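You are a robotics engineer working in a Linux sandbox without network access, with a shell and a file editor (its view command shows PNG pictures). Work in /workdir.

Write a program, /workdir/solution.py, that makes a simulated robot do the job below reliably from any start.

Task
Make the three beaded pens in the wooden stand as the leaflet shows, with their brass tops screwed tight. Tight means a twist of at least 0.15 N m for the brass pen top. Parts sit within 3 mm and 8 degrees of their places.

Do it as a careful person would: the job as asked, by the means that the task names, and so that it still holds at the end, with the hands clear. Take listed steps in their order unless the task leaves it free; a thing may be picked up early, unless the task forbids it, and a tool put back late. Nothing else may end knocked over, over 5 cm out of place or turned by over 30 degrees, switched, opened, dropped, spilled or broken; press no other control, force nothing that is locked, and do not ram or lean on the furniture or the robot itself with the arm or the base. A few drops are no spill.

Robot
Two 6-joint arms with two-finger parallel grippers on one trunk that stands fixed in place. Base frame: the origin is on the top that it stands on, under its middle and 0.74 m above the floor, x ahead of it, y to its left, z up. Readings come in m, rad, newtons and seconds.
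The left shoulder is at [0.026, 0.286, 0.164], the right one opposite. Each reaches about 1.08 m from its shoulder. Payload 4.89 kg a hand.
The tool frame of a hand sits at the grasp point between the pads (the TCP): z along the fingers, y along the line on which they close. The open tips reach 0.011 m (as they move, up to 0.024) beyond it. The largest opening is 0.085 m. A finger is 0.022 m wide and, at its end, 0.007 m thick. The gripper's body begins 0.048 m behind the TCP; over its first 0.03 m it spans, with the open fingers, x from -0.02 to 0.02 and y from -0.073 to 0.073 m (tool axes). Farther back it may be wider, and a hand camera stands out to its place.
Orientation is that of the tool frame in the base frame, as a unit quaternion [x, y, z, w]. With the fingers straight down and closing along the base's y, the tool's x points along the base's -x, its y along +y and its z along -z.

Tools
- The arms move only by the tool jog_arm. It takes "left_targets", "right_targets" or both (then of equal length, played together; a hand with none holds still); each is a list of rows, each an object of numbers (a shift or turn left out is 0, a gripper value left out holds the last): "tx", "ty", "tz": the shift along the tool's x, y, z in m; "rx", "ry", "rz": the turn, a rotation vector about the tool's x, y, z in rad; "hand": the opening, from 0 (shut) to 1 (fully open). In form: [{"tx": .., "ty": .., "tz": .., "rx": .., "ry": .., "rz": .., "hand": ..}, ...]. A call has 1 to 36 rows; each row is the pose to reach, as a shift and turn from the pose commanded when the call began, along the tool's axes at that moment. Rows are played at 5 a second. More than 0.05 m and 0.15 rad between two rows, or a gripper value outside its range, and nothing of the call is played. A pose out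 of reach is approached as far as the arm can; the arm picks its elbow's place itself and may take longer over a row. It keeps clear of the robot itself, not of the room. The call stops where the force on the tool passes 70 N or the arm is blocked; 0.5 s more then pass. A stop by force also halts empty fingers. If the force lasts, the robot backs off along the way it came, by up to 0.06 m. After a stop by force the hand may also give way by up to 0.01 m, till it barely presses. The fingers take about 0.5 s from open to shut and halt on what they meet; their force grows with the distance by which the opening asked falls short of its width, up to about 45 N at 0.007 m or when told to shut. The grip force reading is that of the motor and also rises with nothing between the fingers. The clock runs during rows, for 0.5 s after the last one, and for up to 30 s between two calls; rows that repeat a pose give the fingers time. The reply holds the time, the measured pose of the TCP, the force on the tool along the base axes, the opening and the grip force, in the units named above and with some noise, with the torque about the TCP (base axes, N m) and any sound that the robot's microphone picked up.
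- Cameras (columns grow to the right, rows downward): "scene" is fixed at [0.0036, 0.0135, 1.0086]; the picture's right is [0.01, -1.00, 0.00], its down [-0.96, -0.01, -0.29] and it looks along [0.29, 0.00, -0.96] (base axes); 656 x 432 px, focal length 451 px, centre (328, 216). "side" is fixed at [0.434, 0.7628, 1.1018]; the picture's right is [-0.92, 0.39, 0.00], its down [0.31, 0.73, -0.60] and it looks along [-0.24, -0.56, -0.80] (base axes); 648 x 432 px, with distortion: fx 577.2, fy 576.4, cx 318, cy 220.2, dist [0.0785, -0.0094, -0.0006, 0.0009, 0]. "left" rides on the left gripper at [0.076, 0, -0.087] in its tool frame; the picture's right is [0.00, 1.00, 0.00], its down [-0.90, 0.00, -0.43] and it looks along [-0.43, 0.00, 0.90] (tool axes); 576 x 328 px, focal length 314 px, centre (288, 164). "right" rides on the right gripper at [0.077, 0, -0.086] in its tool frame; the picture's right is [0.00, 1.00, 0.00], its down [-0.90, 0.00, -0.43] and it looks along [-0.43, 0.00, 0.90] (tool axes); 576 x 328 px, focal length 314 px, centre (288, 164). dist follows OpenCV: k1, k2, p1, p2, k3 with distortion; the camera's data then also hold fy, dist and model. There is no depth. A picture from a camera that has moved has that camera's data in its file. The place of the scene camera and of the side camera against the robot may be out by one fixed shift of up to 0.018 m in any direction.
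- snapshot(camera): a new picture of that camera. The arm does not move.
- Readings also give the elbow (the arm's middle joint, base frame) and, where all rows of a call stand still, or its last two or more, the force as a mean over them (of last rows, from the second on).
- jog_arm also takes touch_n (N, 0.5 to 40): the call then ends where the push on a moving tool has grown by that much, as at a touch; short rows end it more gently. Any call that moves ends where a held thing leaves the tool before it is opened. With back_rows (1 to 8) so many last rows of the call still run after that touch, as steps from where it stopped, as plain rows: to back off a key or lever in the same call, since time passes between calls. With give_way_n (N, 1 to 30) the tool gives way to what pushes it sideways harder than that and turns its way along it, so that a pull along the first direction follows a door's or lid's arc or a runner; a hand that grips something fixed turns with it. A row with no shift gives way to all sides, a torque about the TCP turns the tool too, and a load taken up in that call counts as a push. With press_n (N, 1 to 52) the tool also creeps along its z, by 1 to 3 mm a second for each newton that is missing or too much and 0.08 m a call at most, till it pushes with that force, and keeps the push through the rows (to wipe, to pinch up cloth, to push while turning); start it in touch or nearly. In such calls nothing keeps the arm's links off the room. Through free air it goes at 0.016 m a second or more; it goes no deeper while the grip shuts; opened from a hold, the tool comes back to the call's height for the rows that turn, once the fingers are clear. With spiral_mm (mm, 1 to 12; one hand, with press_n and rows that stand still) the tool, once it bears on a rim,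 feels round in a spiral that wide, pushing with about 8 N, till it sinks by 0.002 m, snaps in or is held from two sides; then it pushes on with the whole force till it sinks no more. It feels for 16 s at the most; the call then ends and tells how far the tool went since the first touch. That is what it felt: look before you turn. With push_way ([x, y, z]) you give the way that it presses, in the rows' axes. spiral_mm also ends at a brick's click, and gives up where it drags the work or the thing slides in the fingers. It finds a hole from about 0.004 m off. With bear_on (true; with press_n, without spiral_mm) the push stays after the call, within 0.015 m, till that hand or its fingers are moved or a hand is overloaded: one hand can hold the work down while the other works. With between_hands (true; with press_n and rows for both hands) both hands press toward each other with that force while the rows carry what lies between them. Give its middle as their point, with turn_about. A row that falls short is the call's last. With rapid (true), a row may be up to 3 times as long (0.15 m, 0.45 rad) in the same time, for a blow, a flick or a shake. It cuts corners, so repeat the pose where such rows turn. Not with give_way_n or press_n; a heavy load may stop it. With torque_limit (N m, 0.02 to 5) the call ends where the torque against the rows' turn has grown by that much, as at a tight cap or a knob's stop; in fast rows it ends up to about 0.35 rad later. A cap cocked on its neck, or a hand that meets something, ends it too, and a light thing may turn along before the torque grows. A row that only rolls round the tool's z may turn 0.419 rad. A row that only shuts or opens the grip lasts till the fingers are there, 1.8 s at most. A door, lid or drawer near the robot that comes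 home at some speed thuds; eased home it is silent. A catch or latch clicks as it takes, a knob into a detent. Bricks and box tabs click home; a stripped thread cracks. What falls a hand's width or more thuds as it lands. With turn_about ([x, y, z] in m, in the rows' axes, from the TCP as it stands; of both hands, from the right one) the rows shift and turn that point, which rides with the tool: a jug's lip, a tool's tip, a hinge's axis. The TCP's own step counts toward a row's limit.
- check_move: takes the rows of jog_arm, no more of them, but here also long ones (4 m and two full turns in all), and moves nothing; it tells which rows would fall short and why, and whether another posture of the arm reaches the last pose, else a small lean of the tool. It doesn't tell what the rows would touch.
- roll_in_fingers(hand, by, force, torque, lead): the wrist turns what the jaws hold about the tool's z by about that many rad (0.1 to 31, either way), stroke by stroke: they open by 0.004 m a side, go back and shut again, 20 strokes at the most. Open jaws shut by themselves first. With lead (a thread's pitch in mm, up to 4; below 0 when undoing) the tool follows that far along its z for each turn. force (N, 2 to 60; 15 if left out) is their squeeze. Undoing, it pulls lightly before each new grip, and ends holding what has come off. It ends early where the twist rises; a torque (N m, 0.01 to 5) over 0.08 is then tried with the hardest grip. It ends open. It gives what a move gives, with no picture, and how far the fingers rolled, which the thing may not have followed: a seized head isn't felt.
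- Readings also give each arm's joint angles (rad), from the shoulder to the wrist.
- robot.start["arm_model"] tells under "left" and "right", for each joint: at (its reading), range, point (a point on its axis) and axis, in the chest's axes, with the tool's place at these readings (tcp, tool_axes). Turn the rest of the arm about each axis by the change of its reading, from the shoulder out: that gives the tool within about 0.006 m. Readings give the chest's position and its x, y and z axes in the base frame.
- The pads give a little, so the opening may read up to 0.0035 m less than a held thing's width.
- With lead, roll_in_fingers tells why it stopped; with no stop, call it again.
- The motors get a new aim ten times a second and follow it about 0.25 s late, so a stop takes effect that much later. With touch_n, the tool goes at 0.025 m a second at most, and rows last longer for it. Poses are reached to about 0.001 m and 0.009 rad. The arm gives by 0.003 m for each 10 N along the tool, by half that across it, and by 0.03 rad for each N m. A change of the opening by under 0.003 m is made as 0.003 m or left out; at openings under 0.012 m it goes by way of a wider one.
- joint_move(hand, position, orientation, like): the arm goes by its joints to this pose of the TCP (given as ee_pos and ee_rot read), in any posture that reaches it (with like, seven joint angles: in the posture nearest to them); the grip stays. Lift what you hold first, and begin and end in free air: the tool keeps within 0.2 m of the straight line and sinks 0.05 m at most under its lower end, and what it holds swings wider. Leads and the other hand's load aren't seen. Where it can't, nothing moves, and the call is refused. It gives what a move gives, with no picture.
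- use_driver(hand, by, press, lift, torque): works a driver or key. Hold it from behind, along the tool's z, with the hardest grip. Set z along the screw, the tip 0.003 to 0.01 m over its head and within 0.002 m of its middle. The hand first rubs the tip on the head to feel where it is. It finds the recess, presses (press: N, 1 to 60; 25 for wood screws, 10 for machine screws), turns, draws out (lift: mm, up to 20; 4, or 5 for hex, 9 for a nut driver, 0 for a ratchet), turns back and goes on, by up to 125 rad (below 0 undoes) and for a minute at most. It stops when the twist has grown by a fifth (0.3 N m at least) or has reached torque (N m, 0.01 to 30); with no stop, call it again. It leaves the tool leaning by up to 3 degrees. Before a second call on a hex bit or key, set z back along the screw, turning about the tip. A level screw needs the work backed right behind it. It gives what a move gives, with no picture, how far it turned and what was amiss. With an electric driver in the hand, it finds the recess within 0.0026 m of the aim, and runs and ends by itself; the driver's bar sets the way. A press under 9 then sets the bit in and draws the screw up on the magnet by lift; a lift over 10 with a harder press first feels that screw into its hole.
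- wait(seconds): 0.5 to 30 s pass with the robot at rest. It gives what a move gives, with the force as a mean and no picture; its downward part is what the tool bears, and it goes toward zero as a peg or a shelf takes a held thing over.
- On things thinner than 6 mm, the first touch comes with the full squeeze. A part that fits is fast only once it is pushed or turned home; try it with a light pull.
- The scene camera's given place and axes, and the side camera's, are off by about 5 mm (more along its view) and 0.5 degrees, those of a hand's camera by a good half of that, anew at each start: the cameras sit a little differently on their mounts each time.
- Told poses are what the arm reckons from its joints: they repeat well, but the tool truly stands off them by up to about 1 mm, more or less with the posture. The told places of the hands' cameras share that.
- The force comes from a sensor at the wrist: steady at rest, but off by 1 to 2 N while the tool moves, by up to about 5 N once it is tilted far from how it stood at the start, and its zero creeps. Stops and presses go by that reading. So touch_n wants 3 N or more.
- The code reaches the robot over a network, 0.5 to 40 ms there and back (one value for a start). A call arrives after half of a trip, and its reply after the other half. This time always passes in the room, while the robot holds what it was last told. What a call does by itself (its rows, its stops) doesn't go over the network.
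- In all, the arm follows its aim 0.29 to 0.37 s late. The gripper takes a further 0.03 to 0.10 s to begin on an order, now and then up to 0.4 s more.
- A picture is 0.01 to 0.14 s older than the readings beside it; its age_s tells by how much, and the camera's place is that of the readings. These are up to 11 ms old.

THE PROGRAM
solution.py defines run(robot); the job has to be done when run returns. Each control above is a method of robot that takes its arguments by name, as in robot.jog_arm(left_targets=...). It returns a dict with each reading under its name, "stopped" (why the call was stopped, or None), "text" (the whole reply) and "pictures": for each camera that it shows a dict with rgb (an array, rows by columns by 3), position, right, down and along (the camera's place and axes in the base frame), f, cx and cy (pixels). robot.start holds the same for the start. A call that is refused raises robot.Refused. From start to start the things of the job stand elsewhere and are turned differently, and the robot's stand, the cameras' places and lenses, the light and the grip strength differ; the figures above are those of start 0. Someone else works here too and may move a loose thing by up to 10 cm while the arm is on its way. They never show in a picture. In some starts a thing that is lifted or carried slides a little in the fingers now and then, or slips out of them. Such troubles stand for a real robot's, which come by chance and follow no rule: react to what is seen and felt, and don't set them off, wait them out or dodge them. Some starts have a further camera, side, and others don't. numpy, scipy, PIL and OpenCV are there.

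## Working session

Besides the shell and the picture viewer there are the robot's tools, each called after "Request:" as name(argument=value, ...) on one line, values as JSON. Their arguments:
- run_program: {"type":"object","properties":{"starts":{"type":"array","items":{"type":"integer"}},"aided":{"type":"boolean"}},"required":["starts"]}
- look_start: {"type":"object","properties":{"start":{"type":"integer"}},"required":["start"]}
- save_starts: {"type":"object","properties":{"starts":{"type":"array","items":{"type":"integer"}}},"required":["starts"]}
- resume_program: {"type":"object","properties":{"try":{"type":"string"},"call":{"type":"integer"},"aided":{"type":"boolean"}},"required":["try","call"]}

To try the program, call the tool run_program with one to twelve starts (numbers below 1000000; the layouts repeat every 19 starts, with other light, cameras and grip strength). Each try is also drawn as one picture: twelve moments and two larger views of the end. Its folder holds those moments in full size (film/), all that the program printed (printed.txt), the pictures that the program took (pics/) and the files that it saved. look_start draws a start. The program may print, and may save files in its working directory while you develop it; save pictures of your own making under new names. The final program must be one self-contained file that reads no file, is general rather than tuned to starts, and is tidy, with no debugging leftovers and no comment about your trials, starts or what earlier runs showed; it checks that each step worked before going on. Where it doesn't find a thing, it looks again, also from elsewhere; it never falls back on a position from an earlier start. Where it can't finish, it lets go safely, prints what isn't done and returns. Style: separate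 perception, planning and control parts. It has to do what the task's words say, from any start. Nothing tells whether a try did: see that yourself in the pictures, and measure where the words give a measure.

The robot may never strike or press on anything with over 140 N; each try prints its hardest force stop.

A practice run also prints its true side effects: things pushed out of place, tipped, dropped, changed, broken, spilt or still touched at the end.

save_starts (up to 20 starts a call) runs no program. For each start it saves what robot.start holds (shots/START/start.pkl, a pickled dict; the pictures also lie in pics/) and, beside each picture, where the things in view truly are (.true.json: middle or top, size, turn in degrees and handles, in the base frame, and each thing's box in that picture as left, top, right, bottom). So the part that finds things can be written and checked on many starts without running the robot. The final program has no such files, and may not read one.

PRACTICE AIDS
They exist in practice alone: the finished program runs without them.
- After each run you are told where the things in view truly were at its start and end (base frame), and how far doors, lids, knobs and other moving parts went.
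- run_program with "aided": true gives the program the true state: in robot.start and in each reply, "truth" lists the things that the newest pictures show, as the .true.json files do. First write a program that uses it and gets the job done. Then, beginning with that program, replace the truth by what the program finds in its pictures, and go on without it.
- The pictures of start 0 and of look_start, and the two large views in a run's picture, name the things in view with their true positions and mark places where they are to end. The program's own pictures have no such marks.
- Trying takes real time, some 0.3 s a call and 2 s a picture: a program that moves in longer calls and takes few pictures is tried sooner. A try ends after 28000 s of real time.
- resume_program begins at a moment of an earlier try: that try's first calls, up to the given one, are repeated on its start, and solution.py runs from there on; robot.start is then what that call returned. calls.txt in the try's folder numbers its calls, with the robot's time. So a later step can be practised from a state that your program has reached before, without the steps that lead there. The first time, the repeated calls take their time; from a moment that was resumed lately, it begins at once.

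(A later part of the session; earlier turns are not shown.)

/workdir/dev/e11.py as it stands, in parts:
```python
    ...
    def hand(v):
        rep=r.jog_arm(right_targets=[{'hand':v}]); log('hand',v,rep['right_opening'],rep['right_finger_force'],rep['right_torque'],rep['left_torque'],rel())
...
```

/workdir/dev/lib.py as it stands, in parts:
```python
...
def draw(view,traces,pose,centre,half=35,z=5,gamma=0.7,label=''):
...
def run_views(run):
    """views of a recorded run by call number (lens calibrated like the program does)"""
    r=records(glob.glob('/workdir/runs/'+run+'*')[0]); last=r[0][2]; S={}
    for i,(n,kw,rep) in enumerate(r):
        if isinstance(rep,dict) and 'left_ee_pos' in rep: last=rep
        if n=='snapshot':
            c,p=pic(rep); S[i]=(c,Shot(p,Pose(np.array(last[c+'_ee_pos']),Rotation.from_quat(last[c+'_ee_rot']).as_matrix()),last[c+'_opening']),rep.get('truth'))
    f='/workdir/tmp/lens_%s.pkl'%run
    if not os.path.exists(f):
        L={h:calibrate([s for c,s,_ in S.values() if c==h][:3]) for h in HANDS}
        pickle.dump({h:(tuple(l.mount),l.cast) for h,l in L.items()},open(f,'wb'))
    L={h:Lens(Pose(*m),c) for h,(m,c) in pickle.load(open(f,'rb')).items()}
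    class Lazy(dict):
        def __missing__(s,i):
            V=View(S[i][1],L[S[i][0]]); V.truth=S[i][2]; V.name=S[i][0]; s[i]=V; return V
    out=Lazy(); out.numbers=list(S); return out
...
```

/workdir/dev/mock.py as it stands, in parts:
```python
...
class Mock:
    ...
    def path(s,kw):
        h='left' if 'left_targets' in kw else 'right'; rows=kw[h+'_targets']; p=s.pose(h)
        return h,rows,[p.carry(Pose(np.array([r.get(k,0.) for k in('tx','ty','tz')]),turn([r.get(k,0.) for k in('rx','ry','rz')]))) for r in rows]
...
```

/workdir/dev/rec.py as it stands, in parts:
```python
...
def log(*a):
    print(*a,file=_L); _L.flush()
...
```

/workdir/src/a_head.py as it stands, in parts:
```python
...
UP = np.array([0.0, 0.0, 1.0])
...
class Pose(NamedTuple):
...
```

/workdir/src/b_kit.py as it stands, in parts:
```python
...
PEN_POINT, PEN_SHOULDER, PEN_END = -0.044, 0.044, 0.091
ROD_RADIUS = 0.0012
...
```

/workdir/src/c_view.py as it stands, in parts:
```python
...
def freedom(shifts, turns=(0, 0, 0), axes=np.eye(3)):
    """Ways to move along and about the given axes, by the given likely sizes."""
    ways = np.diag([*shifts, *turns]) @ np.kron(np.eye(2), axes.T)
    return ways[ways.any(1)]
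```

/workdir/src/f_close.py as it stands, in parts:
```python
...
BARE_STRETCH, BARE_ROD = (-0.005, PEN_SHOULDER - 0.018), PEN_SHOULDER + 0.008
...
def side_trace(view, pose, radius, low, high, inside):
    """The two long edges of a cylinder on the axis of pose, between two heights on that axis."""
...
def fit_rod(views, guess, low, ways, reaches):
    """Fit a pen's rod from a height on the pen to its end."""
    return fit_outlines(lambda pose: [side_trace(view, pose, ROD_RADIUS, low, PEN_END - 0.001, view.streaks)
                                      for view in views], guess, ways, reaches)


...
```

Request:
run_program(starts=[0,1,2,3,4,5,7,9,14,16,17,18], aided=true)

```text
start 0: the program ran to its end; ended at 741 s after 438 calls; force stops 0; side effects: none; picture: runs/024_start0/film.png
truly, at the start (base frame, m): wooden pen stand middle [0.209, -0.041, 0.02], turned -100.0 degrees; red round bead middle [0.244, 0.248, 0.016], turned 38.0 degrees; white disc bead middle [0.305, 0.17, 0.018], turned -90.0 degrees; green faceted bead middle [0.255, 0.332, 0.007], turned 65.0 degrees; gold beadable pen middle [0.29, -0.35, 0.075], turned -90.0 degrees; teal faceted bead middle [0.394, 0.318, 0.007], turned -153.0 degrees; blue round bead middle [0.306, 0.017, 0.008], turned -170.0 degrees; orange disc bead middle [0.305, 0.23, 0.018], turned -90.0 degrees; pink beadable pen middle [0.29, -0.23, 0.075], turned -90.0 degrees; yellow disc bead middle [0.195, 0.23, 0.018], turned -90.0 degrees; purple faceted bead middle [0.142, 0.253, 0.007], turned 156.0 degrees; pink round bead middle [0.247, 0.192, 0.016], turned -170.0 degrees; blue beadable pen middle [0.29, -0.29, 0.075], turned -90.0 degrees; brass pen top middle [0.375, -0.28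, 0.008], turned 44.0 degrees; brass pen top middle [0.241, -0.243, 0.016], turned -9.0 degrees; brass pen top middle [0.238, -0.333, 0.016], turned 167.0 degrees
truly, at the end (base frame, m): wooden pen stand middle [0.209, -0.041, 0.02], turned -100.0 degrees; red round bead middle [0.258, -0.081, 0.008], turned -64.0 degrees; white disc bead middle [0.295, -0.101, 0.005], turned 150.0 degrees; green faceted bead middle [0.355, 0.1, 0.007], turned -32.0 degrees; gold beadable pen middle [0.361, 0.053, 0.005], turned 164.0 degrees; teal faceted bead middle [0.394, 0.318, 0.007], turned -153.0 degrees; blue round bead middle [0.3, 0.015, 0.008], turned -177.0 degrees; orange disc bead middle [0.305, 0.23, 0.018], turned -90.0 degrees; pink beadable pen middle [0.363, -0.057, 0.005], turned 169.0 degrees; yellow disc bead middle [0.195, 0.23, 0.018], turned -90.0 degrees; purple faceted bead middle [0.142, 0.253, 0.007], turned 156.0 degrees; pink round bead middle [0.247, 0.192, 0.016], turned -170.0 degrees; blue beadable pen middle [0.319, 0.005, 0.005], turned -159.0 degrees; brass pen top middle [0.375, -0.28, 0.008], turned 44.0 degrees; brass pen top middle [0.402, 0.024, 0.008], turned -51.0 degrees; brass pen top middle [0.238, -0.333, 0.016], turned 167.0 degrees

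start 1: the program ran to its end; ended at 1108 s after 683 calls; force stops 0; side effects: none; picture: runs/024_start1/film.png
truly, at the start (base frame, m): wooden pen stand middle [0.283, -0.008, 0.02], turned -4.0 degrees; red round bead middle [0.335, 0.352, 0.016], turned 142.0 degrees; white disc bead middle [0.405, 0.27, 0.018], turned -90.0 degrees; green faceted bead middle [0.458, 0.201, 0.007], turned -158.0 degrees; gold beadable pen middle [0.39, -0.25, 0.075], turned -90.0 degrees; teal faceted bead middle [0.212, 0.25, 0.007], turned 17.0 degrees; blue round bead middle [0.465, 0.238, 0.008], turned -167.0 degrees; orange disc bead middle [0.405, 0.33, 0.018], turned -90.0 degrees; pink beadable pen middle [0.39, -0.13, 0.075], turned -90.0 degrees; yellow disc bead middle [0.295, 0.33, 0.018], turned -90.0 degrees; purple faceted bead middle [0.198, 0.372, 0.007], turned -19.0 degrees; pink round bead middle [0.384, 0.384, 0.016], turned 18.0 degrees; blue beadable pen middle [0.39, -0.19, 0.075], turned -90.0 degrees; brass pen top middle [0.252, 0.157, 0.008], turned 107.0 degrees; brass pen top middle [0.351, -0.19, 0.016], turned 110.0 degrees; brass pen top middle [0.305, -0.25, 0.021], turned 90.0 degrees
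truly, at the end (base frame, m): wooden pen stand middle [0.283, -0.008, 0.02], turned -4.0 degrees; red round bead middle [0.22, -0.003, 0.104], turned 30.0 degrees; white disc bead middle [0.22, -0.003, 0.117], turned -179.0 degrees; green faceted bead middle [0.22, -0.003, 0.129], turned 163.0 degrees; gold beadable pen middle [0.219, -0.003, 0.075], turned -41.0 degrees; teal faceted bead middle [0.284, -0.008, 0.103], turned 34.0 degrees; blue round bead middle [0.284, -0.008, 0.118], turned 161.0 degrees; orange disc bead middle [0.283, -0.008, 0.131], turned -94.0 degrees; pink beadable pen middle [0.284, -0.008, 0.075], turned 0.0 degrees; yellow disc bead middle [0.349, -0.013, 0.101], turned -116.0 degrees; purple faceted bead middle [0.349, -0.013, 0.113], turned -37.0 degrees; pink round bead middle [0.348, -0.013, 0.128], turned -20.0 degrees; blue beadable pen middle [0.348, -0.013, 0.075], turned -72.0 degrees; brass pen top middle [0.284, -0.008, 0.149], turned 92.0 degrees; brass pen top middle [0.22, -0.002, 0.149], turned 139.0 degrees; brass pen top middle [0.349, -0.013, 0.149], turned 121.0 degrees
Gave up: the gold pen is no longer where it was.
Not done: tighten the top of the gold pen; tighten the top of the pink pen; tighten the top of the navy pen; check that the gold pen stands straight; check that the pink pen stands straight; check that the navy pen stands straight.

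start 2: the program ran to its end; ended at 1518 s after 920 calls; force stops 0; side effects: none; picture: runs/024_start2/film.png
truly, at the start (base frame, m): wooden pen stand middle [0.252, -0.051, 0.02], turned -70.0 degrees; red round bead middle [0.25, 0.254, 0.021], turned -89.0 degrees; white disc bead middle [0.306, 0.195, 0.018], turned -89.0 degrees; green faceted bead middle [0.141, 0.009, 0.007], turned -54.0 degrees; gold beadable pen middle [0.29, -0.35, 0.075], turned -90.0 degrees; teal faceted bead middle [0.267, 0.085, 0.007], turned -111.0 degrees; blue round bead middle [0.305, 0.121, 0.008], turned 41.0 degrees; orange disc bead middle [0.305, 0.255, 0.018], turned -89.0 degrees; pink beadable pen middle [0.29, -0.23, 0.075], turned -90.0 degrees; yellow disc bead middle [0.195, 0.253, 0.018], turned -89.0 degrees; purple faceted bead middle [0.362, 0.313, 0.007], turned -128.0 degrees; pink round bead middle [0.251, 0.194, 0.021], turned -89.0 degrees; blue beadable pen middle [0.29, -0.29, 0.075], turned -90.0 degrees; brass pen top middle [0.358, -0.176, 0.008], turned 124.0 degrees; brass pen top middle [0.238, -0.266, 0.016], turned 107.0 degrees; brass pen top middle [0.221, -0.33, 0.016], turned -129.0 degrees
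truly, at the end (base frame, m): wooden pen stand middle [0.253, -0.051, 0.02], turned -70.0 degrees; red round bead middle [0.232, 0.011, 0.104], turned -55.0 degrees; white disc bead middle [0.231, 0.011, 0.117], turned -56.0 degrees; green faceted bead middle [0.232, 0.011, 0.129], turned -36.0 degrees; gold beadable pen middle [0.231, 0.011, 0.075], turned -91.0 degrees; teal faceted bead middle [0.254, -0.05, 0.103], turned -167.0 degrees; blue round bead middle [0.253, -0.05, 0.118], turned -22.0 degrees; orange disc bead middle [0.253, -0.05, 0.131], turned -165.0 degrees; pink beadable pen middle [0.253, -0.05, 0.075], turned -124.0 degrees; yellow disc bead middle [0.275, -0.112, 0.101], turned 163.0 degrees; purple faceted bead middle [0.275, -0.112, 0.113], turned 148.0 degrees; pink round bead middle [0.275, -0.113, 0.128], turned 159.0 degrees; blue beadable pen middle [0.275, -0.112, 0.075], turned -134.0 degrees; brass pen top middle [0.231, 0.011, 0.145], turned 12.0 degrees; brass pen top middle [0.275, -0.112, 0.145], turned 98.0 degrees; brass pen top middle [0.253, -0.05, 0.145], turned -170.0 degrees

start 3: the program ran to its end; ended at 1414 s after 804 calls; force stops 0; side effects: none; picture: runs/024_start3/film.png
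truly, at the start (base frame, m): wooden pen stand middle [0.249, 0.01, 0.02], turned -106.0 degrees; red round bead middle [0.3, 0.28, 0.021], turned -90.0 degrees; white disc bead middle [0.355, 0.22, 0.018], turned -90.0 degrees; green faceted bead middle [0.315, 0.421, 0.007], turned 120.0 degrees; gold beadable pen middle [0.34, -0.3, 0.075], turned -90.0 degrees; teal faceted bead middle [0.353, 0.041, 0.007], turned -95.0 degrees; blue round bead middle [0.406, 0.115, 0.008], turned -11.0 degrees; orange disc bead middle [0.355, 0.28, 0.018], turned -90.0 degrees; pink beadable pen middle [0.34, -0.18, 0.075], turned -90.0 degrees; yellow disc bead middle [0.245, 0.28, 0.018], turned -90.0 degrees; purple faceted bead middle [0.167, 0.329, 0.007], turned -42.0 degrees; pink round bead middle [0.3, 0.22, 0.021], turned -90.0 degrees; blue beadable pen middle [0.34, -0.24, 0.075], turned -90.0 degrees; brass pen top middle [0.243, -0.138, 0.008], turned -13.0 degrees; brass pen top middle [0.311, -0.181, 0.016], turned 41.0 degrees; brass pen top middle [0.317, -0.272, 0.016], turned -61.0 degrees
truly, at the end (base frame, m): wooden pen stand middle [0.248, 0.011, 0.02], turned -106.0 degrees; red round bead middle [0.266, 0.073, 0.104], turned 174.0 degrees; white disc bead middle [0.266, 0.073, 0.117], turned 170.0 degrees; green faceted bead middle [0.266, 0.074, 0.129], turned 48.0 degrees; gold beadable pen middle [0.266, 0.074, 0.075], turned -77.0 degrees; teal faceted bead middle [0.248, 0.011, 0.103], turned -95.0 degrees; blue round bead middle [0.248, 0.011, 0.118], turned -91.0 degrees; orange disc bead middle [0.247, 0.011, 0.131], turned -161.0 degrees; pink beadable pen middle [0.248, 0.011, 0.075], turned -92.0 degrees; yellow disc bead middle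 [0.231, -0.052, 0.101], turned -131.0 degrees; purple faceted bead middle [0.23, -0.052, 0.113], turned -93.0 degrees; pink round bead middle [0.23, -0.052, 0.128], turned -111.0 degrees; blue beadable pen middle [0.23, -0.052, 0.075], turned -88.0 degrees; brass pen top middle [0.231, -0.052, 0.145], turned 86.0 degrees; brass pen top middle [0.266, 0.074, 0.145], turned 36.0 degrees; brass pen top middle [0.248, 0.011, 0.145], turned -32.0 degrees

start 4: the program ran to its end; ended at 1372 s after 815 calls; force stops 0; side effects: none; picture: runs/024_start4/film.png
truly, at the start (base frame, m): wooden pen stand middle [0.191, 0.016, 0.02], turned 43.0 degrees; red round bead middle [0.25, 0.28, 0.021], turned -90.0 degrees; white disc bead middle [0.305, 0.22, 0.018], turned -90.0 degrees; green faceted bead middle [0.369, 0.271, 0.007], turned -159.0 degrees; gold beadable pen middle [0.29, -0.3, 0.075], turned -90.0 degrees; teal faceted bead middle [0.297, 0.42, 0.007], turned 146.0 degrees; blue round bead middle [0.151, 0.314, 0.009], turned 107.0 degrees; orange disc bead middle [0.305, 0.28, 0.018], turned -90.0 degrees; pink beadable pen middle [0.29, -0.18, 0.075], turned -90.0 degrees; yellow disc bead middle [0.195, 0.28, 0.018], turned -90.0 degrees; purple faceted bead middle [0.367, 0.193, 0.007], turned -111.0 degrees; pink round bead middle [0.25, 0.22, 0.021], turned -90.0 degrees; blue beadable pen middle [0.29, -0.24, 0.075], turned -90.0 degrees; brass pen top middle [0.186, -0.383, 0.008], turned -92.0 degrees; brass pen top middle [0.259, -0.231, 0.016], turned -69.0 degrees; brass pen top middle [0.205, -0.3, 0.021], turned 90.0 degrees
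truly, at the end (base frame, m): wooden pen stand middle [0.193, 0.016, 0.02], turned 43.0 degrees; red round bead middle [0.146, -0.029, 0.104], turned -140.0 degrees; white disc bead middle [0.146, -0.029, 0.117], turned -161.0 degrees; green faceted bead middle [0.146, -0.029, 0.129], turned 135.0 degrees; gold beadable pen middle [0.145, -0.029, 0.075], turned -32.0 degrees; teal faceted bead middle [0.193, 0.015, 0.103], turned 19.0 degrees; blue round bead middle [0.193, 0.015, 0.118], turned -151.0 degrees; orange disc bead middle [0.193, 0.015, 0.131], turned 98.0 degrees; pink beadable pen middle [0.193, 0.015, 0.075], turned 171.0 degrees; yellow disc bead middle [0.241, 0.06, 0.101], turned -129.0 degrees; purple faceted bead middle [0.241, 0.06, 0.113], turned -120.0 degrees; pink round bead middle [0.241, 0.06, 0.128], turned -132.0 degrees; blue beadable pen middle [0.24, 0.06, 0.075], turned -132.0 degrees; brass pen top middle [0.145, -0.029, 0.145], turned -95.0 degrees; brass pen top middle [0.193, 0.015, 0.145], turned -128.0 degrees; brass pen top middle [0.24, 0.06, 0.145], turned 101.0 degrees

start 5: the program ran to its end; ended at 1638 s after 969 calls; force stops 0; side effects: none; picture: runs/024_start5/film.png
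truly, at the start (base frame, m): wooden pen stand middle [0.243, -0.03, 0.02], turned -38.0 degrees; red round bead middle [0.268, 0.305, 0.016], turned 94.0 degrees; white disc bead middle [0.305, 0.22, 0.018], turned -90.0 degrees; green faceted bead middle [0.211, 0.407, 0.007], turned -171.0 degrees; gold beadable pen middle [0.29, -0.3, 0.075], turned -90.0 degrees; teal faceted bead middle [0.348, 0.389, 0.007], turned -169.0 degrees; blue round bead middle [0.29, 0.414, 0.008], turned -27.0 degrees; orange disc bead middle [0.305, 0.28, 0.018], turned -90.0 degrees; pink beadable pen middle [0.29, -0.18, 0.075], turned -90.0 degrees; yellow disc bead middle [0.195, 0.28, 0.018], turned -90.0 degrees; purple faceted bead middle [0.136, 0.152, 0.007], turned 173.0 degrees; pink round bead middle [0.211, 0.233, 0.017], turned -66.0 degrees; blue beadable pen middle [0.29, -0.24, 0.075], turned -90.0 degrees; brass pen top middle [0.148, -0.234, 0.008], turned 166.0 degrees; brass pen top middle [0.239, -0.276, 0.016], turned -32.0 degrees; brass pen top middle [0.205, -0.3, 0.021], turned 90.0 degrees
truly, at the end (base frame, m): wooden pen stand middle [0.244, -0.03, 0.02], turned -38.0 degrees; red round bead middle [0.193, 0.011, 0.104], turned 38.0 degrees; white disc bead middle [0.193, 0.011, 0.117], turned 154.0 degrees; green faceted bead middle [0.193, 0.011, 0.129], turned 155.0 degrees; gold beadable pen middle [0.193, 0.011, 0.075], turned -65.0 degrees; teal faceted bead middle [0.244, -0.03, 0.103], turned 36.0 degrees; blue round bead middle [0.244, -0.03, 0.118], turned -95.0 degrees; orange disc bead middle [0.244, -0.03, 0.131], turned 113.0 degrees; pink beadable pen middle [0.244, -0.03, 0.075], turned -129.0 degrees; yellow disc bead middle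 [0.295, -0.07, 0.101], turned -134.0 degrees; purple faceted bead middle [0.296, -0.07, 0.113], turned 162.0 degrees; pink round bead middle [0.295, -0.07, 0.128], turned -125.0 degrees; blue beadable pen middle [0.295, -0.07, 0.075], turned -61.0 degrees; brass pen top middle [0.244, -0.03, 0.145], turned 102.0 degrees; brass pen top middle [0.295, -0.07, 0.149], turned -18.0 degrees; brass pen top middle [0.193, 0.011, 0.145], turned 86.0 degrees
Gave up: the navy pen is no longer where it was.
Not done: tighten the top of the navy pen; check that the gold pen stands straight; check that the pink pen stands straight; check that the navy pen stands straight.

start 7: the program ran to its end; ended at 1294 s after 776 calls; force stops 0; side effects: none; picture: runs/024_start7/film.png
truly, at the start (base frame, m): wooden pen stand middle [0.309, -0.006, 0.02], turned 99.0 degrees; red round bead middle [0.359, 0.254, 0.016], turned 76.0 degrees; white disc bead middle [0.405, 0.22, 0.018], turned -90.0 degrees; green faceted bead middle [0.408, 0.075, 0.007], turned -48.0 degrees; gold beadable pen middle [0.39, -0.3, 0.075], turned -90.0 degrees; teal faceted bead middle [0.239, 0.396, 0.007], turned 155.0 degrees; blue round bead middle [0.444, 0.256, 0.008], turned -134.0 degrees; orange disc bead middle [0.405, 0.28, 0.018], turned -90.0 degrees; pink beadable pen middle [0.39, -0.18, 0.075], turned -90.0 degrees; yellow disc bead middle [0.295, 0.28, 0.018], turned -90.0 degrees; purple faceted bead middle [0.402, 0.384, 0.007], turned -28.0 degrees; pink round bead middle [0.35, 0.22, 0.021], turned -90.0 degrees; blue beadable pen middle [0.39, -0.24, 0.075], turned -90.0 degrees; brass pen top middle [0.408, -0.131, 0.008], turned -123.0 degrees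; brass pen top middle [0.333, -0.235, 0.016], turned -142.0 degrees; brass pen top middle [0.305, -0.3, 0.021], turned 90.0 degrees
truly, at the end (base frame, m): wooden pen stand middle [0.309, -0.006, 0.02], turned 98.0 degrees; red round bead middle [0.317, -0.07, 0.104], turned 50.0 degrees; white disc bead middle [0.317, -0.07, 0.117], turned -88.0 degrees; green faceted bead middle [0.317, -0.071, 0.129], turned -118.0 degrees; gold beadable pen middle [0.317, -0.071, 0.075], turned -74.0 degrees; teal faceted bead middle [0.308, -0.007, 0.103], turned 61.0 degrees; blue round bead middle [0.308, -0.007, 0.118], turned 103.0 degrees; orange disc bead middle [0.308, -0.007, 0.131], turned -166.0 degrees; pink beadable pen middle [0.308, -0.006, 0.075], turned -133.0 degrees; yellow disc bead middle [0.3, 0.059, 0.101], turned 169.0 degrees; purple faceted bead middle [0.3, 0.059, 0.113], turned -142.0 degrees; pink round bead middle [0.3, 0.058, 0.128], turned -135.0 degrees; blue beadable pen middle [0.3, 0.058, 0.075], turned -127.0 degrees; brass pen top middle [0.308, -0.006, 0.145], turned -169.0 degrees; brass pen top middle [0.3, 0.058, 0.145], turned -169.0 degrees; brass pen top middle [0.317, -0.071, 0.145], turned 108.0 degrees

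start 9: the program ran to its end; ended at 1372 s after 845 calls; force stops 0; side effects: none; picture: runs/024_start9/film.png
truly, at the start (base frame, m): wooden pen stand middle [0.328, -0.001, 0.02], turned -93.0 degrees; red round bead middle [0.315, 0.336, 0.017], turned 95.0 degrees; white disc bead middle [0.405, 0.22, 0.018], turned -90.0 degrees; green faceted bead middle [0.201, 0.133, 0.007], turned 55.0 degrees; gold beadable pen middle [0.39, -0.3, 0.075], turned -90.0 degrees; teal faceted bead middle [0.41, 0.1, 0.007], turned 53.0 degrees; blue round bead middle [0.239, 0.35, 0.008], turned -114.0 degrees; orange disc bead middle [0.405, 0.28, 0.018], turned -90.0 degrees; pink beadable pen middle [0.39, -0.18, 0.075], turned -90.0 degrees; yellow disc bead middle [0.295, 0.28, 0.018], turned -90.0 degrees; purple faceted bead middle [0.501, 0.302, 0.007], turned 10.0 degrees; pink round bead middle [0.363, 0.262, 0.016], turned -90.0 degrees; blue beadable pen middle [0.39, -0.24, 0.075], turned -90.0 degrees; brass pen top middle [0.463, -0.364, 0.008], turned -87.0 degrees; brass pen top middle [0.355, -0.183, 0.016], turned 166.0 degrees; brass pen top middle [0.305, -0.3, 0.021], turned 90.0 degrees
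truly, at the end (base frame, m): wooden pen stand middle [0.327, 0.0, 0.02], turned -93.0 degrees; red round bead middle [0.33, 0.065, 0.104], turned -167.0 degrees; white disc bead middle [0.33, 0.065, 0.117], turned 103.0 degrees; green faceted bead middle [0.33, 0.065, 0.129], turned -79.0 degrees; gold beadable pen middle [0.33, 0.065, 0.075], turned 169.0 degrees; teal faceted bead middle [0.327, 0.0, 0.103], turned -86.0 degrees; blue round bead middle [0.327, 0.0, 0.118], turned 104.0 degrees; orange disc bead middle [0.326, 0.0, 0.131], turned 150.0 degrees; pink beadable pen middle [0.327, 0.0, 0.075], turned -162.0 degrees; yellow disc bead middle [0.323, -0.066, 0.101], turned -102.0 degrees; purple faceted bead middle [0.323, -0.065, 0.113], turned -25.0 degrees; pink round bead middle [0.324, -0.065, 0.128], turned -152.0 degrees; blue beadable pen middle [0.323, -0.066, 0.075], turned -85.0 degrees; brass pen top middle [0.327, 0.0, 0.145], turned -122.0 degrees; brass pen top middle [0.33, 0.065, 0.145], turned 67.0 degrees; brass pen top middle [0.323, -0.066, 0.145], turned 108.0 degrees

start 14: the program ran to its end; ended at 1223 s after 719 calls; force stops 0; side effects: none; picture: runs/024_start14/film.png
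truly, at the start (base frame, m): wooden pen stand middle [0.296, 0.092, 0.02], turned -95.0 degrees; red round bead middle [0.325, 0.422, 0.016], turned 126.0 degrees; white disc bead middle [0.355, 0.32, 0.018], turned -90.0 degrees; green faceted bead middle [0.406, 0.338, 0.007], turned 96.0 degrees; gold beadable pen middle [0.34, -0.2, 0.075], turned -90.0 degrees; teal faceted bead middle [0.253, 0.533, 0.007], turned 52.0 degrees; blue round bead middle [0.373, 0.131, 0.008], turned 73.0 degrees; orange disc bead middle [0.355, 0.38, 0.018], turned -90.0 degrees; pink beadable pen middle [0.34, -0.08, 0.075], turned -90.0 degrees; yellow disc bead middle [0.245, 0.38, 0.018], turned -90.0 degrees; purple faceted bead middle [0.206, 0.303, 0.007], turned -74.0 degrees; pink round bead middle [0.3, 0.32, 0.021], turned -90.0 degrees; blue beadable pen middle [0.34, -0.14, 0.075], turned -90.0 degrees; brass pen top middle [0.204, 0.032, 0.008], turned -105.0 degrees; brass pen top middle [0.286, -0.096, 0.016], turned -131.0 degrees; brass pen top middle [0.255, -0.2, 0.021], turned 90.0 degrees
truly, at the end (base frame, m): wooden pen stand middle [0.295, 0.093, 0.02], turned -95.0 degrees; red round bead middle [0.301, 0.158, 0.104], turned 10.0 degrees; white disc bead middle [0.301, 0.158, 0.117], turned -173.0 degrees; green faceted bead middle [0.301, 0.158, 0.129], turned 12.0 degrees; gold beadable pen middle [0.301, 0.158, 0.075], turned -98.0 degrees; teal faceted bead middle [0.295, 0.093, 0.103], turned -140.0 degrees; blue round bead middle [0.294, 0.093, 0.118], turned 63.0 degrees; orange disc bead middle [0.294, 0.093, 0.131], turned 176.0 degrees; pink beadable pen middle [0.295, 0.093, 0.075], turned -127.0 degrees; yellow disc bead middle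 [0.288, 0.028, 0.101], turned 125.0 degrees; purple faceted bead middle [0.289, 0.028, 0.113], turned 117.0 degrees; pink round bead middle [0.289, 0.028, 0.128], turned 156.0 degrees; blue beadable pen middle [0.288, 0.028, 0.075], turned 162.0 degrees; brass pen top middle [0.288, 0.028, 0.145], turned 147.0 degrees; brass pen top middle [0.294, 0.093, 0.145], turned -160.0 degrees; brass pen top middle [0.301, 0.158, 0.145], turned 81.0 degrees

start 16: the program ran to its end; ended at 1489 s after 855 calls; force stops 0; side effects: none; picture: runs/024_start16/film.png
truly, at the start (base frame, m): wooden pen stand middle [0.195, -0.032, 0.02], turned -19.0 degrees; red round bead middle [0.2, 0.28, 0.021], turned -90.0 degrees; white disc bead middle [0.255, 0.22, 0.018], turned -90.0 degrees; green faceted bead middle [0.095, 0.27, 0.007], turned -4.0 degrees; gold beadable pen middle [0.24, -0.3, 0.075], turned -90.0 degrees; teal faceted bead middle [0.113, 0.087, 0.007], turned 168.0 degrees; blue round bead middle [0.074, 0.17, 0.008], turned 45.0 degrees; orange disc bead middle [0.255, 0.28, 0.018], turned -90.0 degrees; pink beadable pen middle [0.24, -0.18, 0.075], turned -90.0 degrees; yellow disc bead middle [0.145, 0.28, 0.018], turned -90.0 degrees; purple faceted bead middle [0.339, 0.306, 0.007], turned -143.0 degrees; pink round bead middle [0.215, 0.225, 0.016], turned 51.0 degrees; blue beadable pen middle [0.24, -0.24, 0.075], turned -90.0 degrees; brass pen top middle [0.055, -0.232, 0.008], turned 50.0 degrees; brass pen top middle [0.229, -0.27, 0.016], turned 122.0 degrees; brass pen top middle [0.163, -0.189, 0.017], turned 110.0 degrees
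truly, at the end (base frame, m): wooden pen stand middle [0.195, -0.031, 0.02], turned -19.0 degrees; red round bead middle [0.132, -0.012, 0.104], turned -78.0 degrees; white disc bead middle [0.131, -0.012, 0.117], turned -160.0 degrees; green faceted bead middle [0.131, -0.013, 0.129], turned -45.0 degrees; gold beadable pen middle [0.133, -0.011, 0.075], turned -88.0 degrees; teal faceted bead middle [0.195, -0.032, 0.103], turned -175.0 degrees; blue round bead middle [0.196, -0.032, 0.118], turned 23.0 degrees; orange disc bead middle [0.196, -0.032, 0.131], turned -118.0 degrees; pink beadable pen middle [0.195, -0.031, 0.075], turned -45.0 degrees; yellow disc bead middle [0.256, -0.052, 0.101], turned -115.0 degrees; purple faceted bead middle [0.256, -0.052, 0.113], turned -156.0 degrees; pink round bead middle [0.256, -0.053, 0.128], turned 0.0 degrees; blue beadable pen middle [0.256, -0.052, 0.075], turned -64.0 degrees; brass pen top middle [0.195, -0.031, 0.145], turned 25.0 degrees; brass pen top middle [0.256, -0.052, 0.149], turned 132.0 degrees; brass pen top middle [0.131, -0.013, 0.145], turned 87.0 degrees
Gave up: the navy pen is no longer where it was.
Not done: tighten the top of the navy pen; check that the gold pen stands straight; check that the pink pen stands straight; check that the navy pen stands straight.

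start 17: the program ran to its end; ended at 1618 s after 1016 calls; force stops 0; side effects: none; picture: runs/024_start17/film.png
truly, at the start (base frame, m): wooden pen stand middle [0.354, -0.013, 0.02], turned 56.0 degrees; red round bead middle [0.369, 0.297, 0.016], turned -67.0 degrees; white disc bead middle [0.404, 0.237, 0.018], turned -94.0 degrees; green faceted bead middle [0.243, 0.142, 0.007], turned 140.0 degrees; gold beadable pen middle [0.39, -0.3, 0.075], turned -90.0 degrees; teal faceted bead middle [0.451, 0.349, 0.007], turned 40.0 degrees; blue round bead middle [0.325, 0.199, 0.008], turned 138.0 degrees; orange disc bead middle [0.408, 0.297, 0.018], turned -94.0 degrees; pink beadable pen middle [0.39, -0.18, 0.075], turned -90.0 degrees; yellow disc bead middle [0.298, 0.305, 0.018], turned -94.0 degrees; purple faceted bead middle [0.409, 0.399, 0.007], turned 168.0 degrees; pink round bead middle [0.356, 0.254, 0.016], turned -27.0 degrees; blue beadable pen middle [0.39, -0.24, 0.075], turned -90.0 degrees; brass pen top middle [0.292, -0.3, 0.017], turned -64.0 degrees; brass pen top middle [0.354, -0.24, 0.016], turned -142.0 degrees; brass pen top middle [0.331, -0.281, 0.016], turned -117.0 degrees
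truly, at the end (base frame, m): wooden pen stand middle [0.353, -0.012, 0.02], turned 56.0 degrees; red round bead middle [0.316, -0.066, 0.104], turned 159.0 degrees; white disc bead middle [0.316, -0.066, 0.117], turned 176.0 degrees; green faceted bead middle [0.316, -0.066, 0.129], turned 74.0 degrees; gold beadable pen middle [0.316, -0.066, 0.075], turned -139.0 degrees; teal faceted bead middle [0.352, -0.013, 0.103], turned -81.0 degrees; blue round bead middle [0.353, -0.013, 0.118], turned 56.0 degrees; orange disc bead middle [0.352, -0.013, 0.131], turned 180.0 degrees; pink beadable pen middle [0.352, -0.012, 0.075], turned -97.0 degrees; yellow disc bead middle [0.389, 0.041, 0.101], turned 47.0 degrees; purple faceted bead middle [0.389, 0.041, 0.113], turned 17.0 degrees; pink round bead middle [0.389, 0.041, 0.128], turned -149.0 degrees; blue beadable pen middle [0.389, 0.041, 0.075], turned -119.0 degrees; brass pen top middle [0.316, -0.066, 0.145], turned -130.0 degrees; brass pen top middle [0.389, 0.041, 0.145], turned 147.0 degrees; brass pen top middle [0.353, -0.013, 0.145], turned -111.0 degrees

start 18: the program ran to its end; ended at 1187 s after 713 calls; force stops 0; side effects: none; picture: runs/024_start18/film.png
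truly, at the start (base frame, m): wooden pen stand middle [0.322, -0.054, 0.02], turned -129.0 degrees; red round bead middle [0.3, 0.23, 0.021], turned -90.0 degrees; white disc bead middle [0.355, 0.17, 0.018], turned -90.0 degrees; green faceted bead middle [0.352, 0.352, 0.007], turned -29.0 degrees; gold beadable pen middle [0.34, -0.35, 0.075], turned -90.0 degrees; teal faceted bead middle [0.263, 0.098, 0.007], turned 168.0 degrees; blue round bead middle [0.159, -0.127, 0.008], turned -52.0 degrees; orange disc bead middle [0.355, 0.23, 0.018], turned -90.0 degrees; pink beadable pen middle [0.34, -0.23, 0.075], turned -90.0 degrees; yellow disc bead middle [0.245, 0.23, 0.018], turned -90.0 degrees; purple faceted bead middle [0.155, 0.251, 0.007], turned 28.0 degrees; pink round bead middle [0.3, 0.17, 0.021], turned -90.0 degrees; blue beadable pen middle [0.34, -0.29, 0.075], turned -90.0 degrees; brass pen top middle [0.248, -0.406, 0.008], turned -17.0 degrees; brass pen top middle [0.285, -0.334, 0.016], turned -146.0 degrees; brass pen top middle [0.249, -0.241, 0.017], turned -105.0 degrees
truly, at the end (base frame, m): wooden pen stand middle [0.322, -0.054, 0.02], turned -129.0 degrees; red round bead middle [0.362, -0.003, 0.104], turned 134.0 degrees; white disc bead middle [0.362, -0.003, 0.117], turned -176.0 degrees; green faceted bead middle [0.362, -0.003, 0.129], turned -174.0 degrees; gold beadable pen middle [0.363, -0.003, 0.075], turned -138.0 degrees; teal faceted bead middle [0.322, -0.053, 0.103], turned 93.0 degrees; blue round bead middle [0.321, -0.053, 0.118], turned -161.0 degrees; orange disc bead middle [0.321, -0.053, 0.131], turned -132.0 degrees; pink beadable pen middle [0.322, -0.053, 0.075], turned -130.0 degrees; yellow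 disc bead middle [0.28, -0.104, 0.101], turned -160.0 degrees; purple faceted bead middle [0.281, -0.104, 0.113], turned -68.0 degrees; pink round bead middle [0.281, -0.104, 0.128], turned -159.0 degrees; blue beadable pen middle [0.281, -0.104, 0.075], turned -159.0 degrees; brass pen top middle [0.322, -0.053, 0.145], turned -46.0 degrees; brass pen top middle [0.363, -0.003, 0.145], turned 159.0 degrees; brass pen top middle [0.28, -0.104, 0.145], turned -128.0 degrees
```

```bash
cd /workdir
for k in 1 2 3 4 5 7 9 14 16 17 18; do echo "== $k $(tail -1 runs/024_start$k/log.txt) wring $(grep ' wring ' runs/024_start$k/log.txt | awk '{printf "%s ",$4}')"; grep -E "TROUBLE|STOP|REFUSED" runs/024_start$k/log.txt | cut -c3-110 | awk '{k=$0; sub(/^#[0-9]+ t[0-9]+/,"",k); if(k!=p)print; p=k}' | head -5; done
```

```text
== 1 END calls 683 t 1108 wring 
#446 t750 hold_barrel TROUBLE the gold pen is no longer where it was
== 2 END calls 920 t 1518 wring 0.173 0.165 0.199 0.170 0.185 0.185 
#93 t150 add TROUBLE the navy pen was not found
#143 t218 take TROUBLE the navy pen is no longer where it was
== 3 END calls 804 t 1414 wring 0.195 0.185 0.180 
#456 t776 add TROUBLE the brass top could not be set upright
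== 4 END calls 815 t 1372 wring 0.189 0.175 0.170 0.186 0.180 
#85 t136 take TROUBLE the navy pen is no longer where it was
== 5 END calls 969 t 1638 wring 0.200 0.165 0.180 
#60 t99 take TROUBLE the pink pen is no longer where it was
#300 t498 add TROUBLE the purple faceted bead was not found
#734 t1280 hold_barrel TROUBLE the navy pen is no longer where it was
== 7 END calls 776 t 1294 wring 0.185 0.140 0.180 0.176 0.180 0.184 
#86 t140 take TROUBLE the navy pen is no longer where it was
== 9 END calls 845 t 1372 wring 0.160 0.171 0.155 0.170 0.180 0.185 
#86 t136 take TROUBLE the navy pen is no longer where it was
#205 t327 add TROUBLE the teal faceted bead was not found
== 14 END calls 719 t 1223 wring 0.185 0.180 0.180 0.175 0.200 
== 16 END calls 855 t 1489 wring 0.190 0.195 
#608 t1104 hold_barrel TROUBLE the navy pen is no longer where it was
== 17 END calls 1016 t 1618 wring 0.175 0.191 0.180 0.165 0.165 0.165 
#275 t426 take TROUBLE the fingers missed the green faceted bead
#660 t1067 hold_barrel TROUBLE the navy pen is no longer where it was
== 18 END calls 713 t 1187 wring 0.171 0.186 0.180 0.198 
```

```bash
cd /workdir && python3 - <<'E'
import sys,re; sys.path.insert(0,'dev')
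from lib import *
ims=[]
for run,i,col in (('024_start2',143,'navy'),('024_start4',85,'navy'),('024_start5',60,'pink'),('024_start7',86,'navy'),('024_start9',86,'navy')):
    V=run_views(run); v=V[i]; L=[l for l in open('runs/%s/log.txt'%run) if 'study_pen' in l and int(re.search(r'#(\d+)',l)[1])<=i]
    m=re.search(r'pen \[(\S+) (\S+) ',L[-1][22:]); p=Pose(np.array([float(m[1]),float(m[2]),52])/1000,np.eye(3)); print(L[-1].strip()[:120])
    b=fit_rod([v],p,BARE_ROD,freedom([0,0.002,0],axes=v.hand.R),(8,4,2)); print('   ',b.support,b.seen)
    ims.append(draw(v,[side_trace(v,b.pose,ROD_RADIUS,BARE_ROD,PEN_END,None)],b.pose,p.p+.04*UP,half=55,z=3,label=run[4:]))
row2=[]
for run,i in (('024_start1',446),('024_start5',734),('024_start16',608),('024_start17',660),('024_start17',0)):
    V=run_views(run)
    if not i: i=int([re.search(r'#(\d+)',l)[1] for l in open('runs/%s/log.txt'%run) if 'barrel_aside [' in l][-1])
    v=V[i]; row2.append(cv2.resize(v.rgb[0:300,138:438].astype(np.uint8),(330,330)))
cv2.imwrite('tmp/a.png',np.vstack([np.hstack(ims),np.hstack(row2)])[...,::-1])
E
```

```text
#140 t216 study_pen navy pen [290.6 -290.2 52.0] tilt 0.2 sup 0.56 hits 27 ERR[0.6 -0.1 0.5] ttilt 0
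    0.26901070050175657 24
#82 t134 study_pen navy pen [290.4 -240.0 52.0] tilt 0.0 sup 1.18 hits 38 ERR[0.4 0.0 0.5] ttilt 0
    0.2635013938897766 24
#57 t96 study_pen pink pen [289.6 -179.7 52.0] tilt 0.1 sup 0.95 hits 31 ERR[-0.4 0.3 0.5] ttilt 0
    0.394109976255318 24
#83 t138 study_pen navy pen [389.9 -240.0 52.0] tilt 0.1 sup 0.90 hits 29 ERR[-0.1 -0.0 0.5] ttilt 0
    0.19973138439927826 26
#83 t134 study_pen navy pen [390.3 -240.0 52.0] tilt 0.1 sup 1.53 hits 49 ERR[0.3 0.0 0.5] ttilt 0
    0.34228058948527895 24Traceback (most recent call last):
  File "<stdin>", line 13, in <module>
  File "/workdir/dev/lib.py", line 82, in __missing__
    V=View(S[i][1],L[S[i][0]]); V.truth=S[i][2]; V.name=S[i][0]; s[i]=V; return V
           ~^^^
KeyError: 446
```

View /workdir/tmp/a.png

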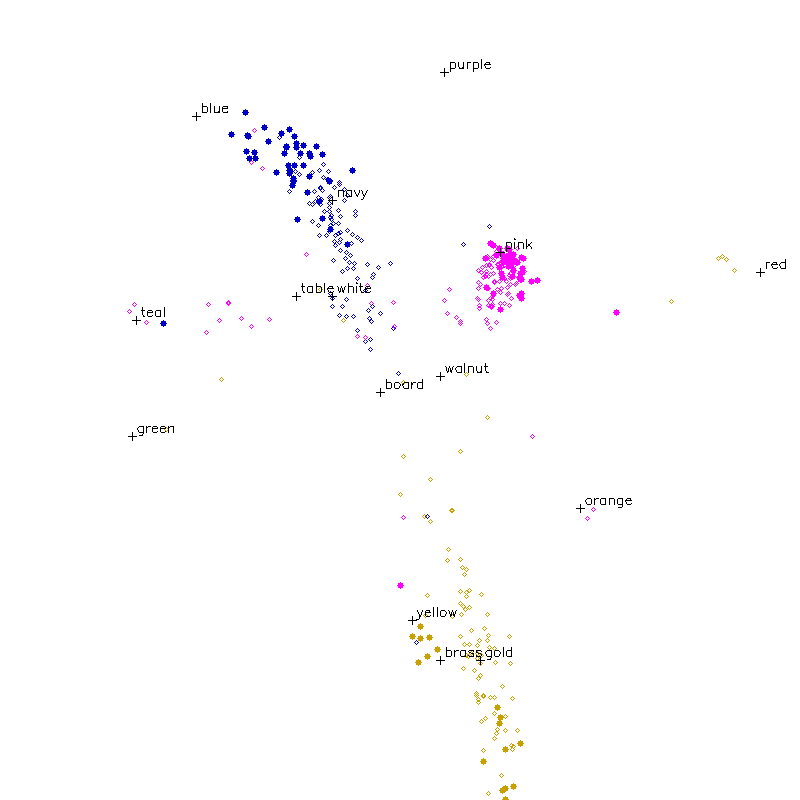

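```bash
cd /workdir && dev/L 024_start1/ 150 2>/dev/null | head -0; grep -n -B4 -m1 TROUBLE runs/024_start1/log.txt | cut -c1-150; sed -i 's#runs/$1\*/log.txt#runs/$1/log.txt#' dev/L; sed -i "s#'/workdir/runs/'+sys.argv\[1\]+'\*'#'/workdir/runs/'+sys.argv[1]#" dev/C; sed -i "s#glob.glob('/workdir/runs/'+run+'\*')\[0\]#'/workdir/runs/'+run#" dev/lib.py; rm -f tmp/lens_024_start1.pkl; python3 - <<'E'
import sys,re; sys.path.insert(0,'dev')
from lib import *
ims=[]
for run,i,col in (('024_start2',143,'navy'),('024_start4',85,'navy'),('024_start5',60,'pink'),('024_start7',86,'navy'),('024_start9',86,'navy')):
    V=run_views(run); v=V[i]; L=[l for l in open('runs/%s/log.txt'%run) if 'study_pen' in l and int(re.search(r'#(\d+)',l)[1])<=i]
    m=re.search(r'pen \[(\S+) (\S+) ',L[-1][22:]); p=Pose(np.array([float(m[1]),float(m[2]),52])/1000,np.eye(3))
    b=fit_rod([v],p,BARE_ROD,freedom([0,0.002,0],axes=v.hand.R),(8,4,2))
    ims.append(draw(v,[side_trace(v,b.pose,ROD_RADIUS,BARE_ROD,PEN_END,None)],b.pose,p.p+.04*UP,half=55,z=3,label=run[4:]))
row2=[]
for run,i in (('024_start1',446),('024_start5',734),('024_start16',608),('024_start17',660),('024_start17',0)):
    V=run_views(run)
    if not i: i=int([re.search(r'#(\d+)',l)[1] for l in open('runs/%s/log.txt'%run) if 'barrel_aside [' in l][-1])
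    v=V[i]; row2.append(cv2.resize(v.rgb[0:300,138:438].astype(np.uint8),(330,330)))
cv2.imwrite('tmp/a.png',np.vstack([np.hstack(ims),np.hstack(row2)])[...,::-1])
E
```

```text
191-  #437 t735 feel_along right went 6.5 of 7.5 z 166.0 off [-0.6 -0.0] F [-0.1, 0.8, 3.0] 
192-  #440 t738 study_last brass top n1 [348.6 -12.8 148.3] tilt 0.0 sup 0.94 hits 32 ERR[-0.4 0.2 -0.7] ttilt 0
193-  #440 t738 add DONE brass top cpu 86
194-  #446 t750 barrel_aside None
195:  #446 t750 hold_barrel TROUBLE the gold pen is no longer where it was
```

View /workdir/tmp/a.png

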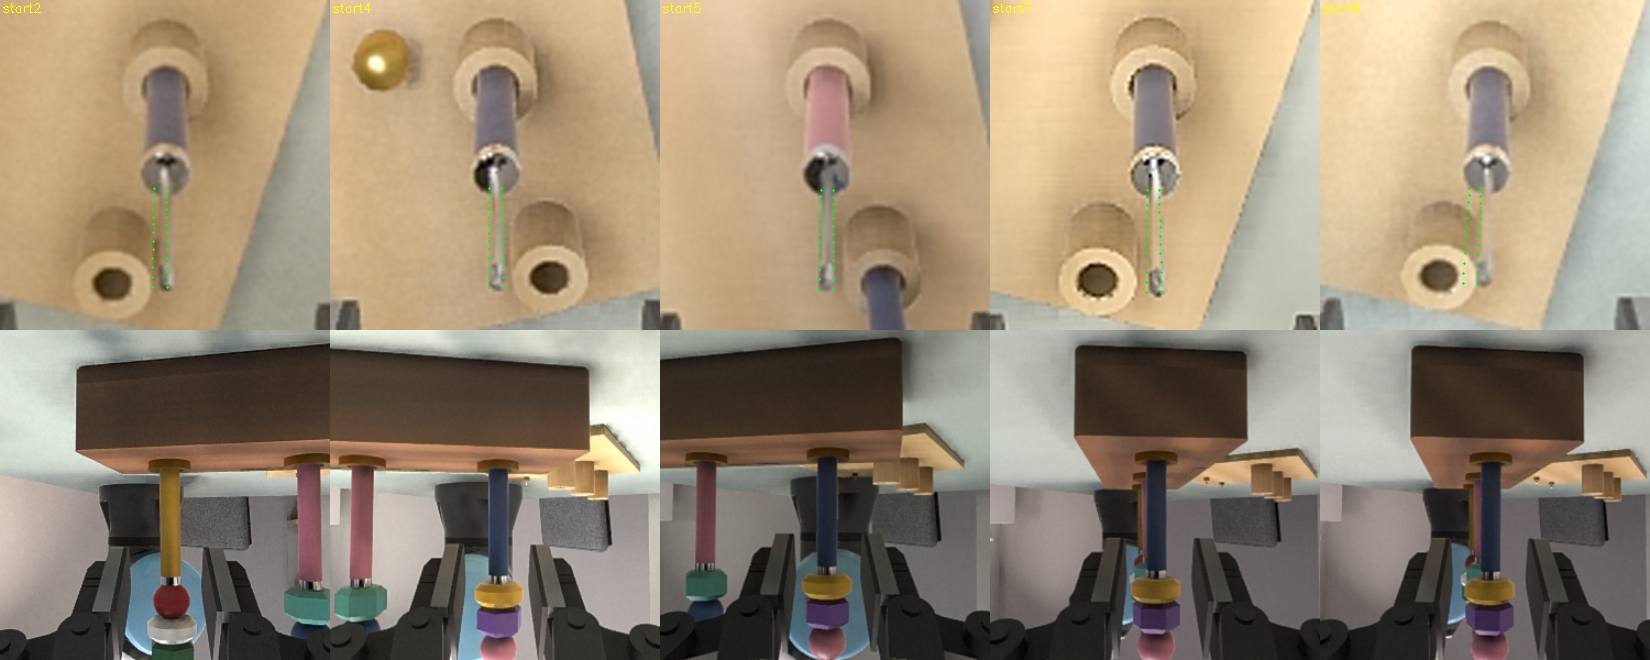

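```bash
cd /workdir && p(){ awk -v a=$2 -v b=$3 '{n=substr($1,2)+0} n>=a&&n<=b' runs/024_start$1/log.txt | grep -v "fit_stand\|reaches\|detours" | cut -c3-${4:-140}; echo; }; p 2 80 93; p 5 290 300; p 9 195 205; p 17 262 275; p 3 370 456 | grep -v "feel_al\|shift_of"
```

```text
#85 t139 study_pen navy pen [290.0 -290.2 52.0] tilt 0.4 sup 0.05 hits 2 ERR[0.1 -0.1 0.5] ttilt 0
#93 t150 study_pen navy pen [302.9 127.2 52.0] tilt 0.1 sup 0.26 hits 8 ERR[12.9 417.2 0.5] ttilt 0
#93 t150 add TROUBLE the navy pen was not found

#291 t484 study_last blue round bead n1 [242.3 -29.1 118.0] tilt 0.0 sup 0.70 hits 20 ERR[-0.7 0.9 0.0] ttilt 0
#291 t484 add DONE blue round bead cpu 67
#300 t498 study_part purple faceted bead n2 [134.0 154.0 7.0] tilt 90.0 sup 0.00 hits 0 ERR[19.0 -89.0 -0.0] ttilt 0
#300 t498 add TROUBLE the purple faceted bead was not found

#195 t310 feel_along left went 51.0 of 52.5 z 121.8 off [0.3 -0.4] F [-0.3, -0.3, 1.0] stopped in row 22 
#198 t313 study_last red round bead n1 [331.5 65.2 104.0] tilt 0.0 sup 0.85 hits 23 ERR[-0.5 0.2 0.0] ttilt 0
#198 t313 add DONE red round bead cpu 46
#205 t327 study_part teal faceted bead n2 [412.8 98.5 7.4] tilt 89.4 sup 0.02 hits 2 ERR[-45.2 46.5 0.4] ttilt 0
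#205 t327 add TROUBLE the teal faceted bead was not found

#262 t408 study_last purple faceted bead n1 [389.9 42.0 113.1] tilt 0.0 sup 0.74 hits 28 ERR[-0.1 -0.0 0.1] ttilt 0
#262 t408 add DONE purple faceted bead cpu 51
#269 t417 study_part green faceted bead n2 [242.9 141.8 6.9] tilt 1.7 sup 0.79 hits 107 ERR[-0.1 -0.2 -0.1] ttilt 0
#272 t421 shift_of [0.1 0.0 0.0] ERR[0.0 -0.1 0.0] ttilt 0
#274 t425 feel_along left went 33.9 of 34.0 z 26.4 off [0.4 -0.4] F [0.3, -0.5, 0.3] 
#275 t426 take TROUBLE the fingers missed the green faceted bead

#374 t613 study_held was [-0.2 0.0 17.7] now [-0.5 0.0 17.7] tilt 176.8 sup 0.95 hits 47 ERR[0.2 0.3 -0.4] ttilt 0
#374 t613 study_last green faceted bead n2 [266.8 72.4 129.2] tilt 0.0 sup 0.82 hits 71 ERR[-0.2 -0.6 0.2] ttilt 0
#374 t613 study_rod tip [266.8 72.5 143.2] ERR[0.5 -0.4 0.7] ttilt 0
#380 t622 study_last brass top n1 [266.5 73.4 149.5] tilt 0.0 sup 0.87 hits 30 ERR[0.5 0.4 0.5] ttilt 0
#380 t622 add DONE brass top cpu 74
#387 t634 study_part brass top n2 [243.2 -137.8 7.7] tilt 86.9 sup 0.68 hits 71 ERR[0.2 0.2 -0.3] ttilt 87
#394 t645 take right opening 15.7
#399 t658 set_down 
#406 t669 study_part brass top n2 [291.9 -92.8 10.7] tilt 100.6 sup 0.60 hits 41 ERR[1.9 -0.8 1.7] ttilt 123
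#413 t685 take right opening 16.0
#418 t698 set_down 
#425 t712 study_part brass top n2 [319.5 -80.4 8.8] tilt 160.5 sup 0.81 hits 93 ERR[0.5 -0.4 0.8] ttilt 159
#432 t726 take right opening 16.0
#437 t738 set_down 
#444 t751 study_part brass top n2 [321.6 -61.9 7.8] tilt 87.3 sup 0.68 hits 61 ERR[-0.4 0.1 -0.2] ttilt 87
#451 t765 take right opening 15.7
#456 t776 set_down 
#456 t776 add TROUBLE the brass top could not be set upright
```

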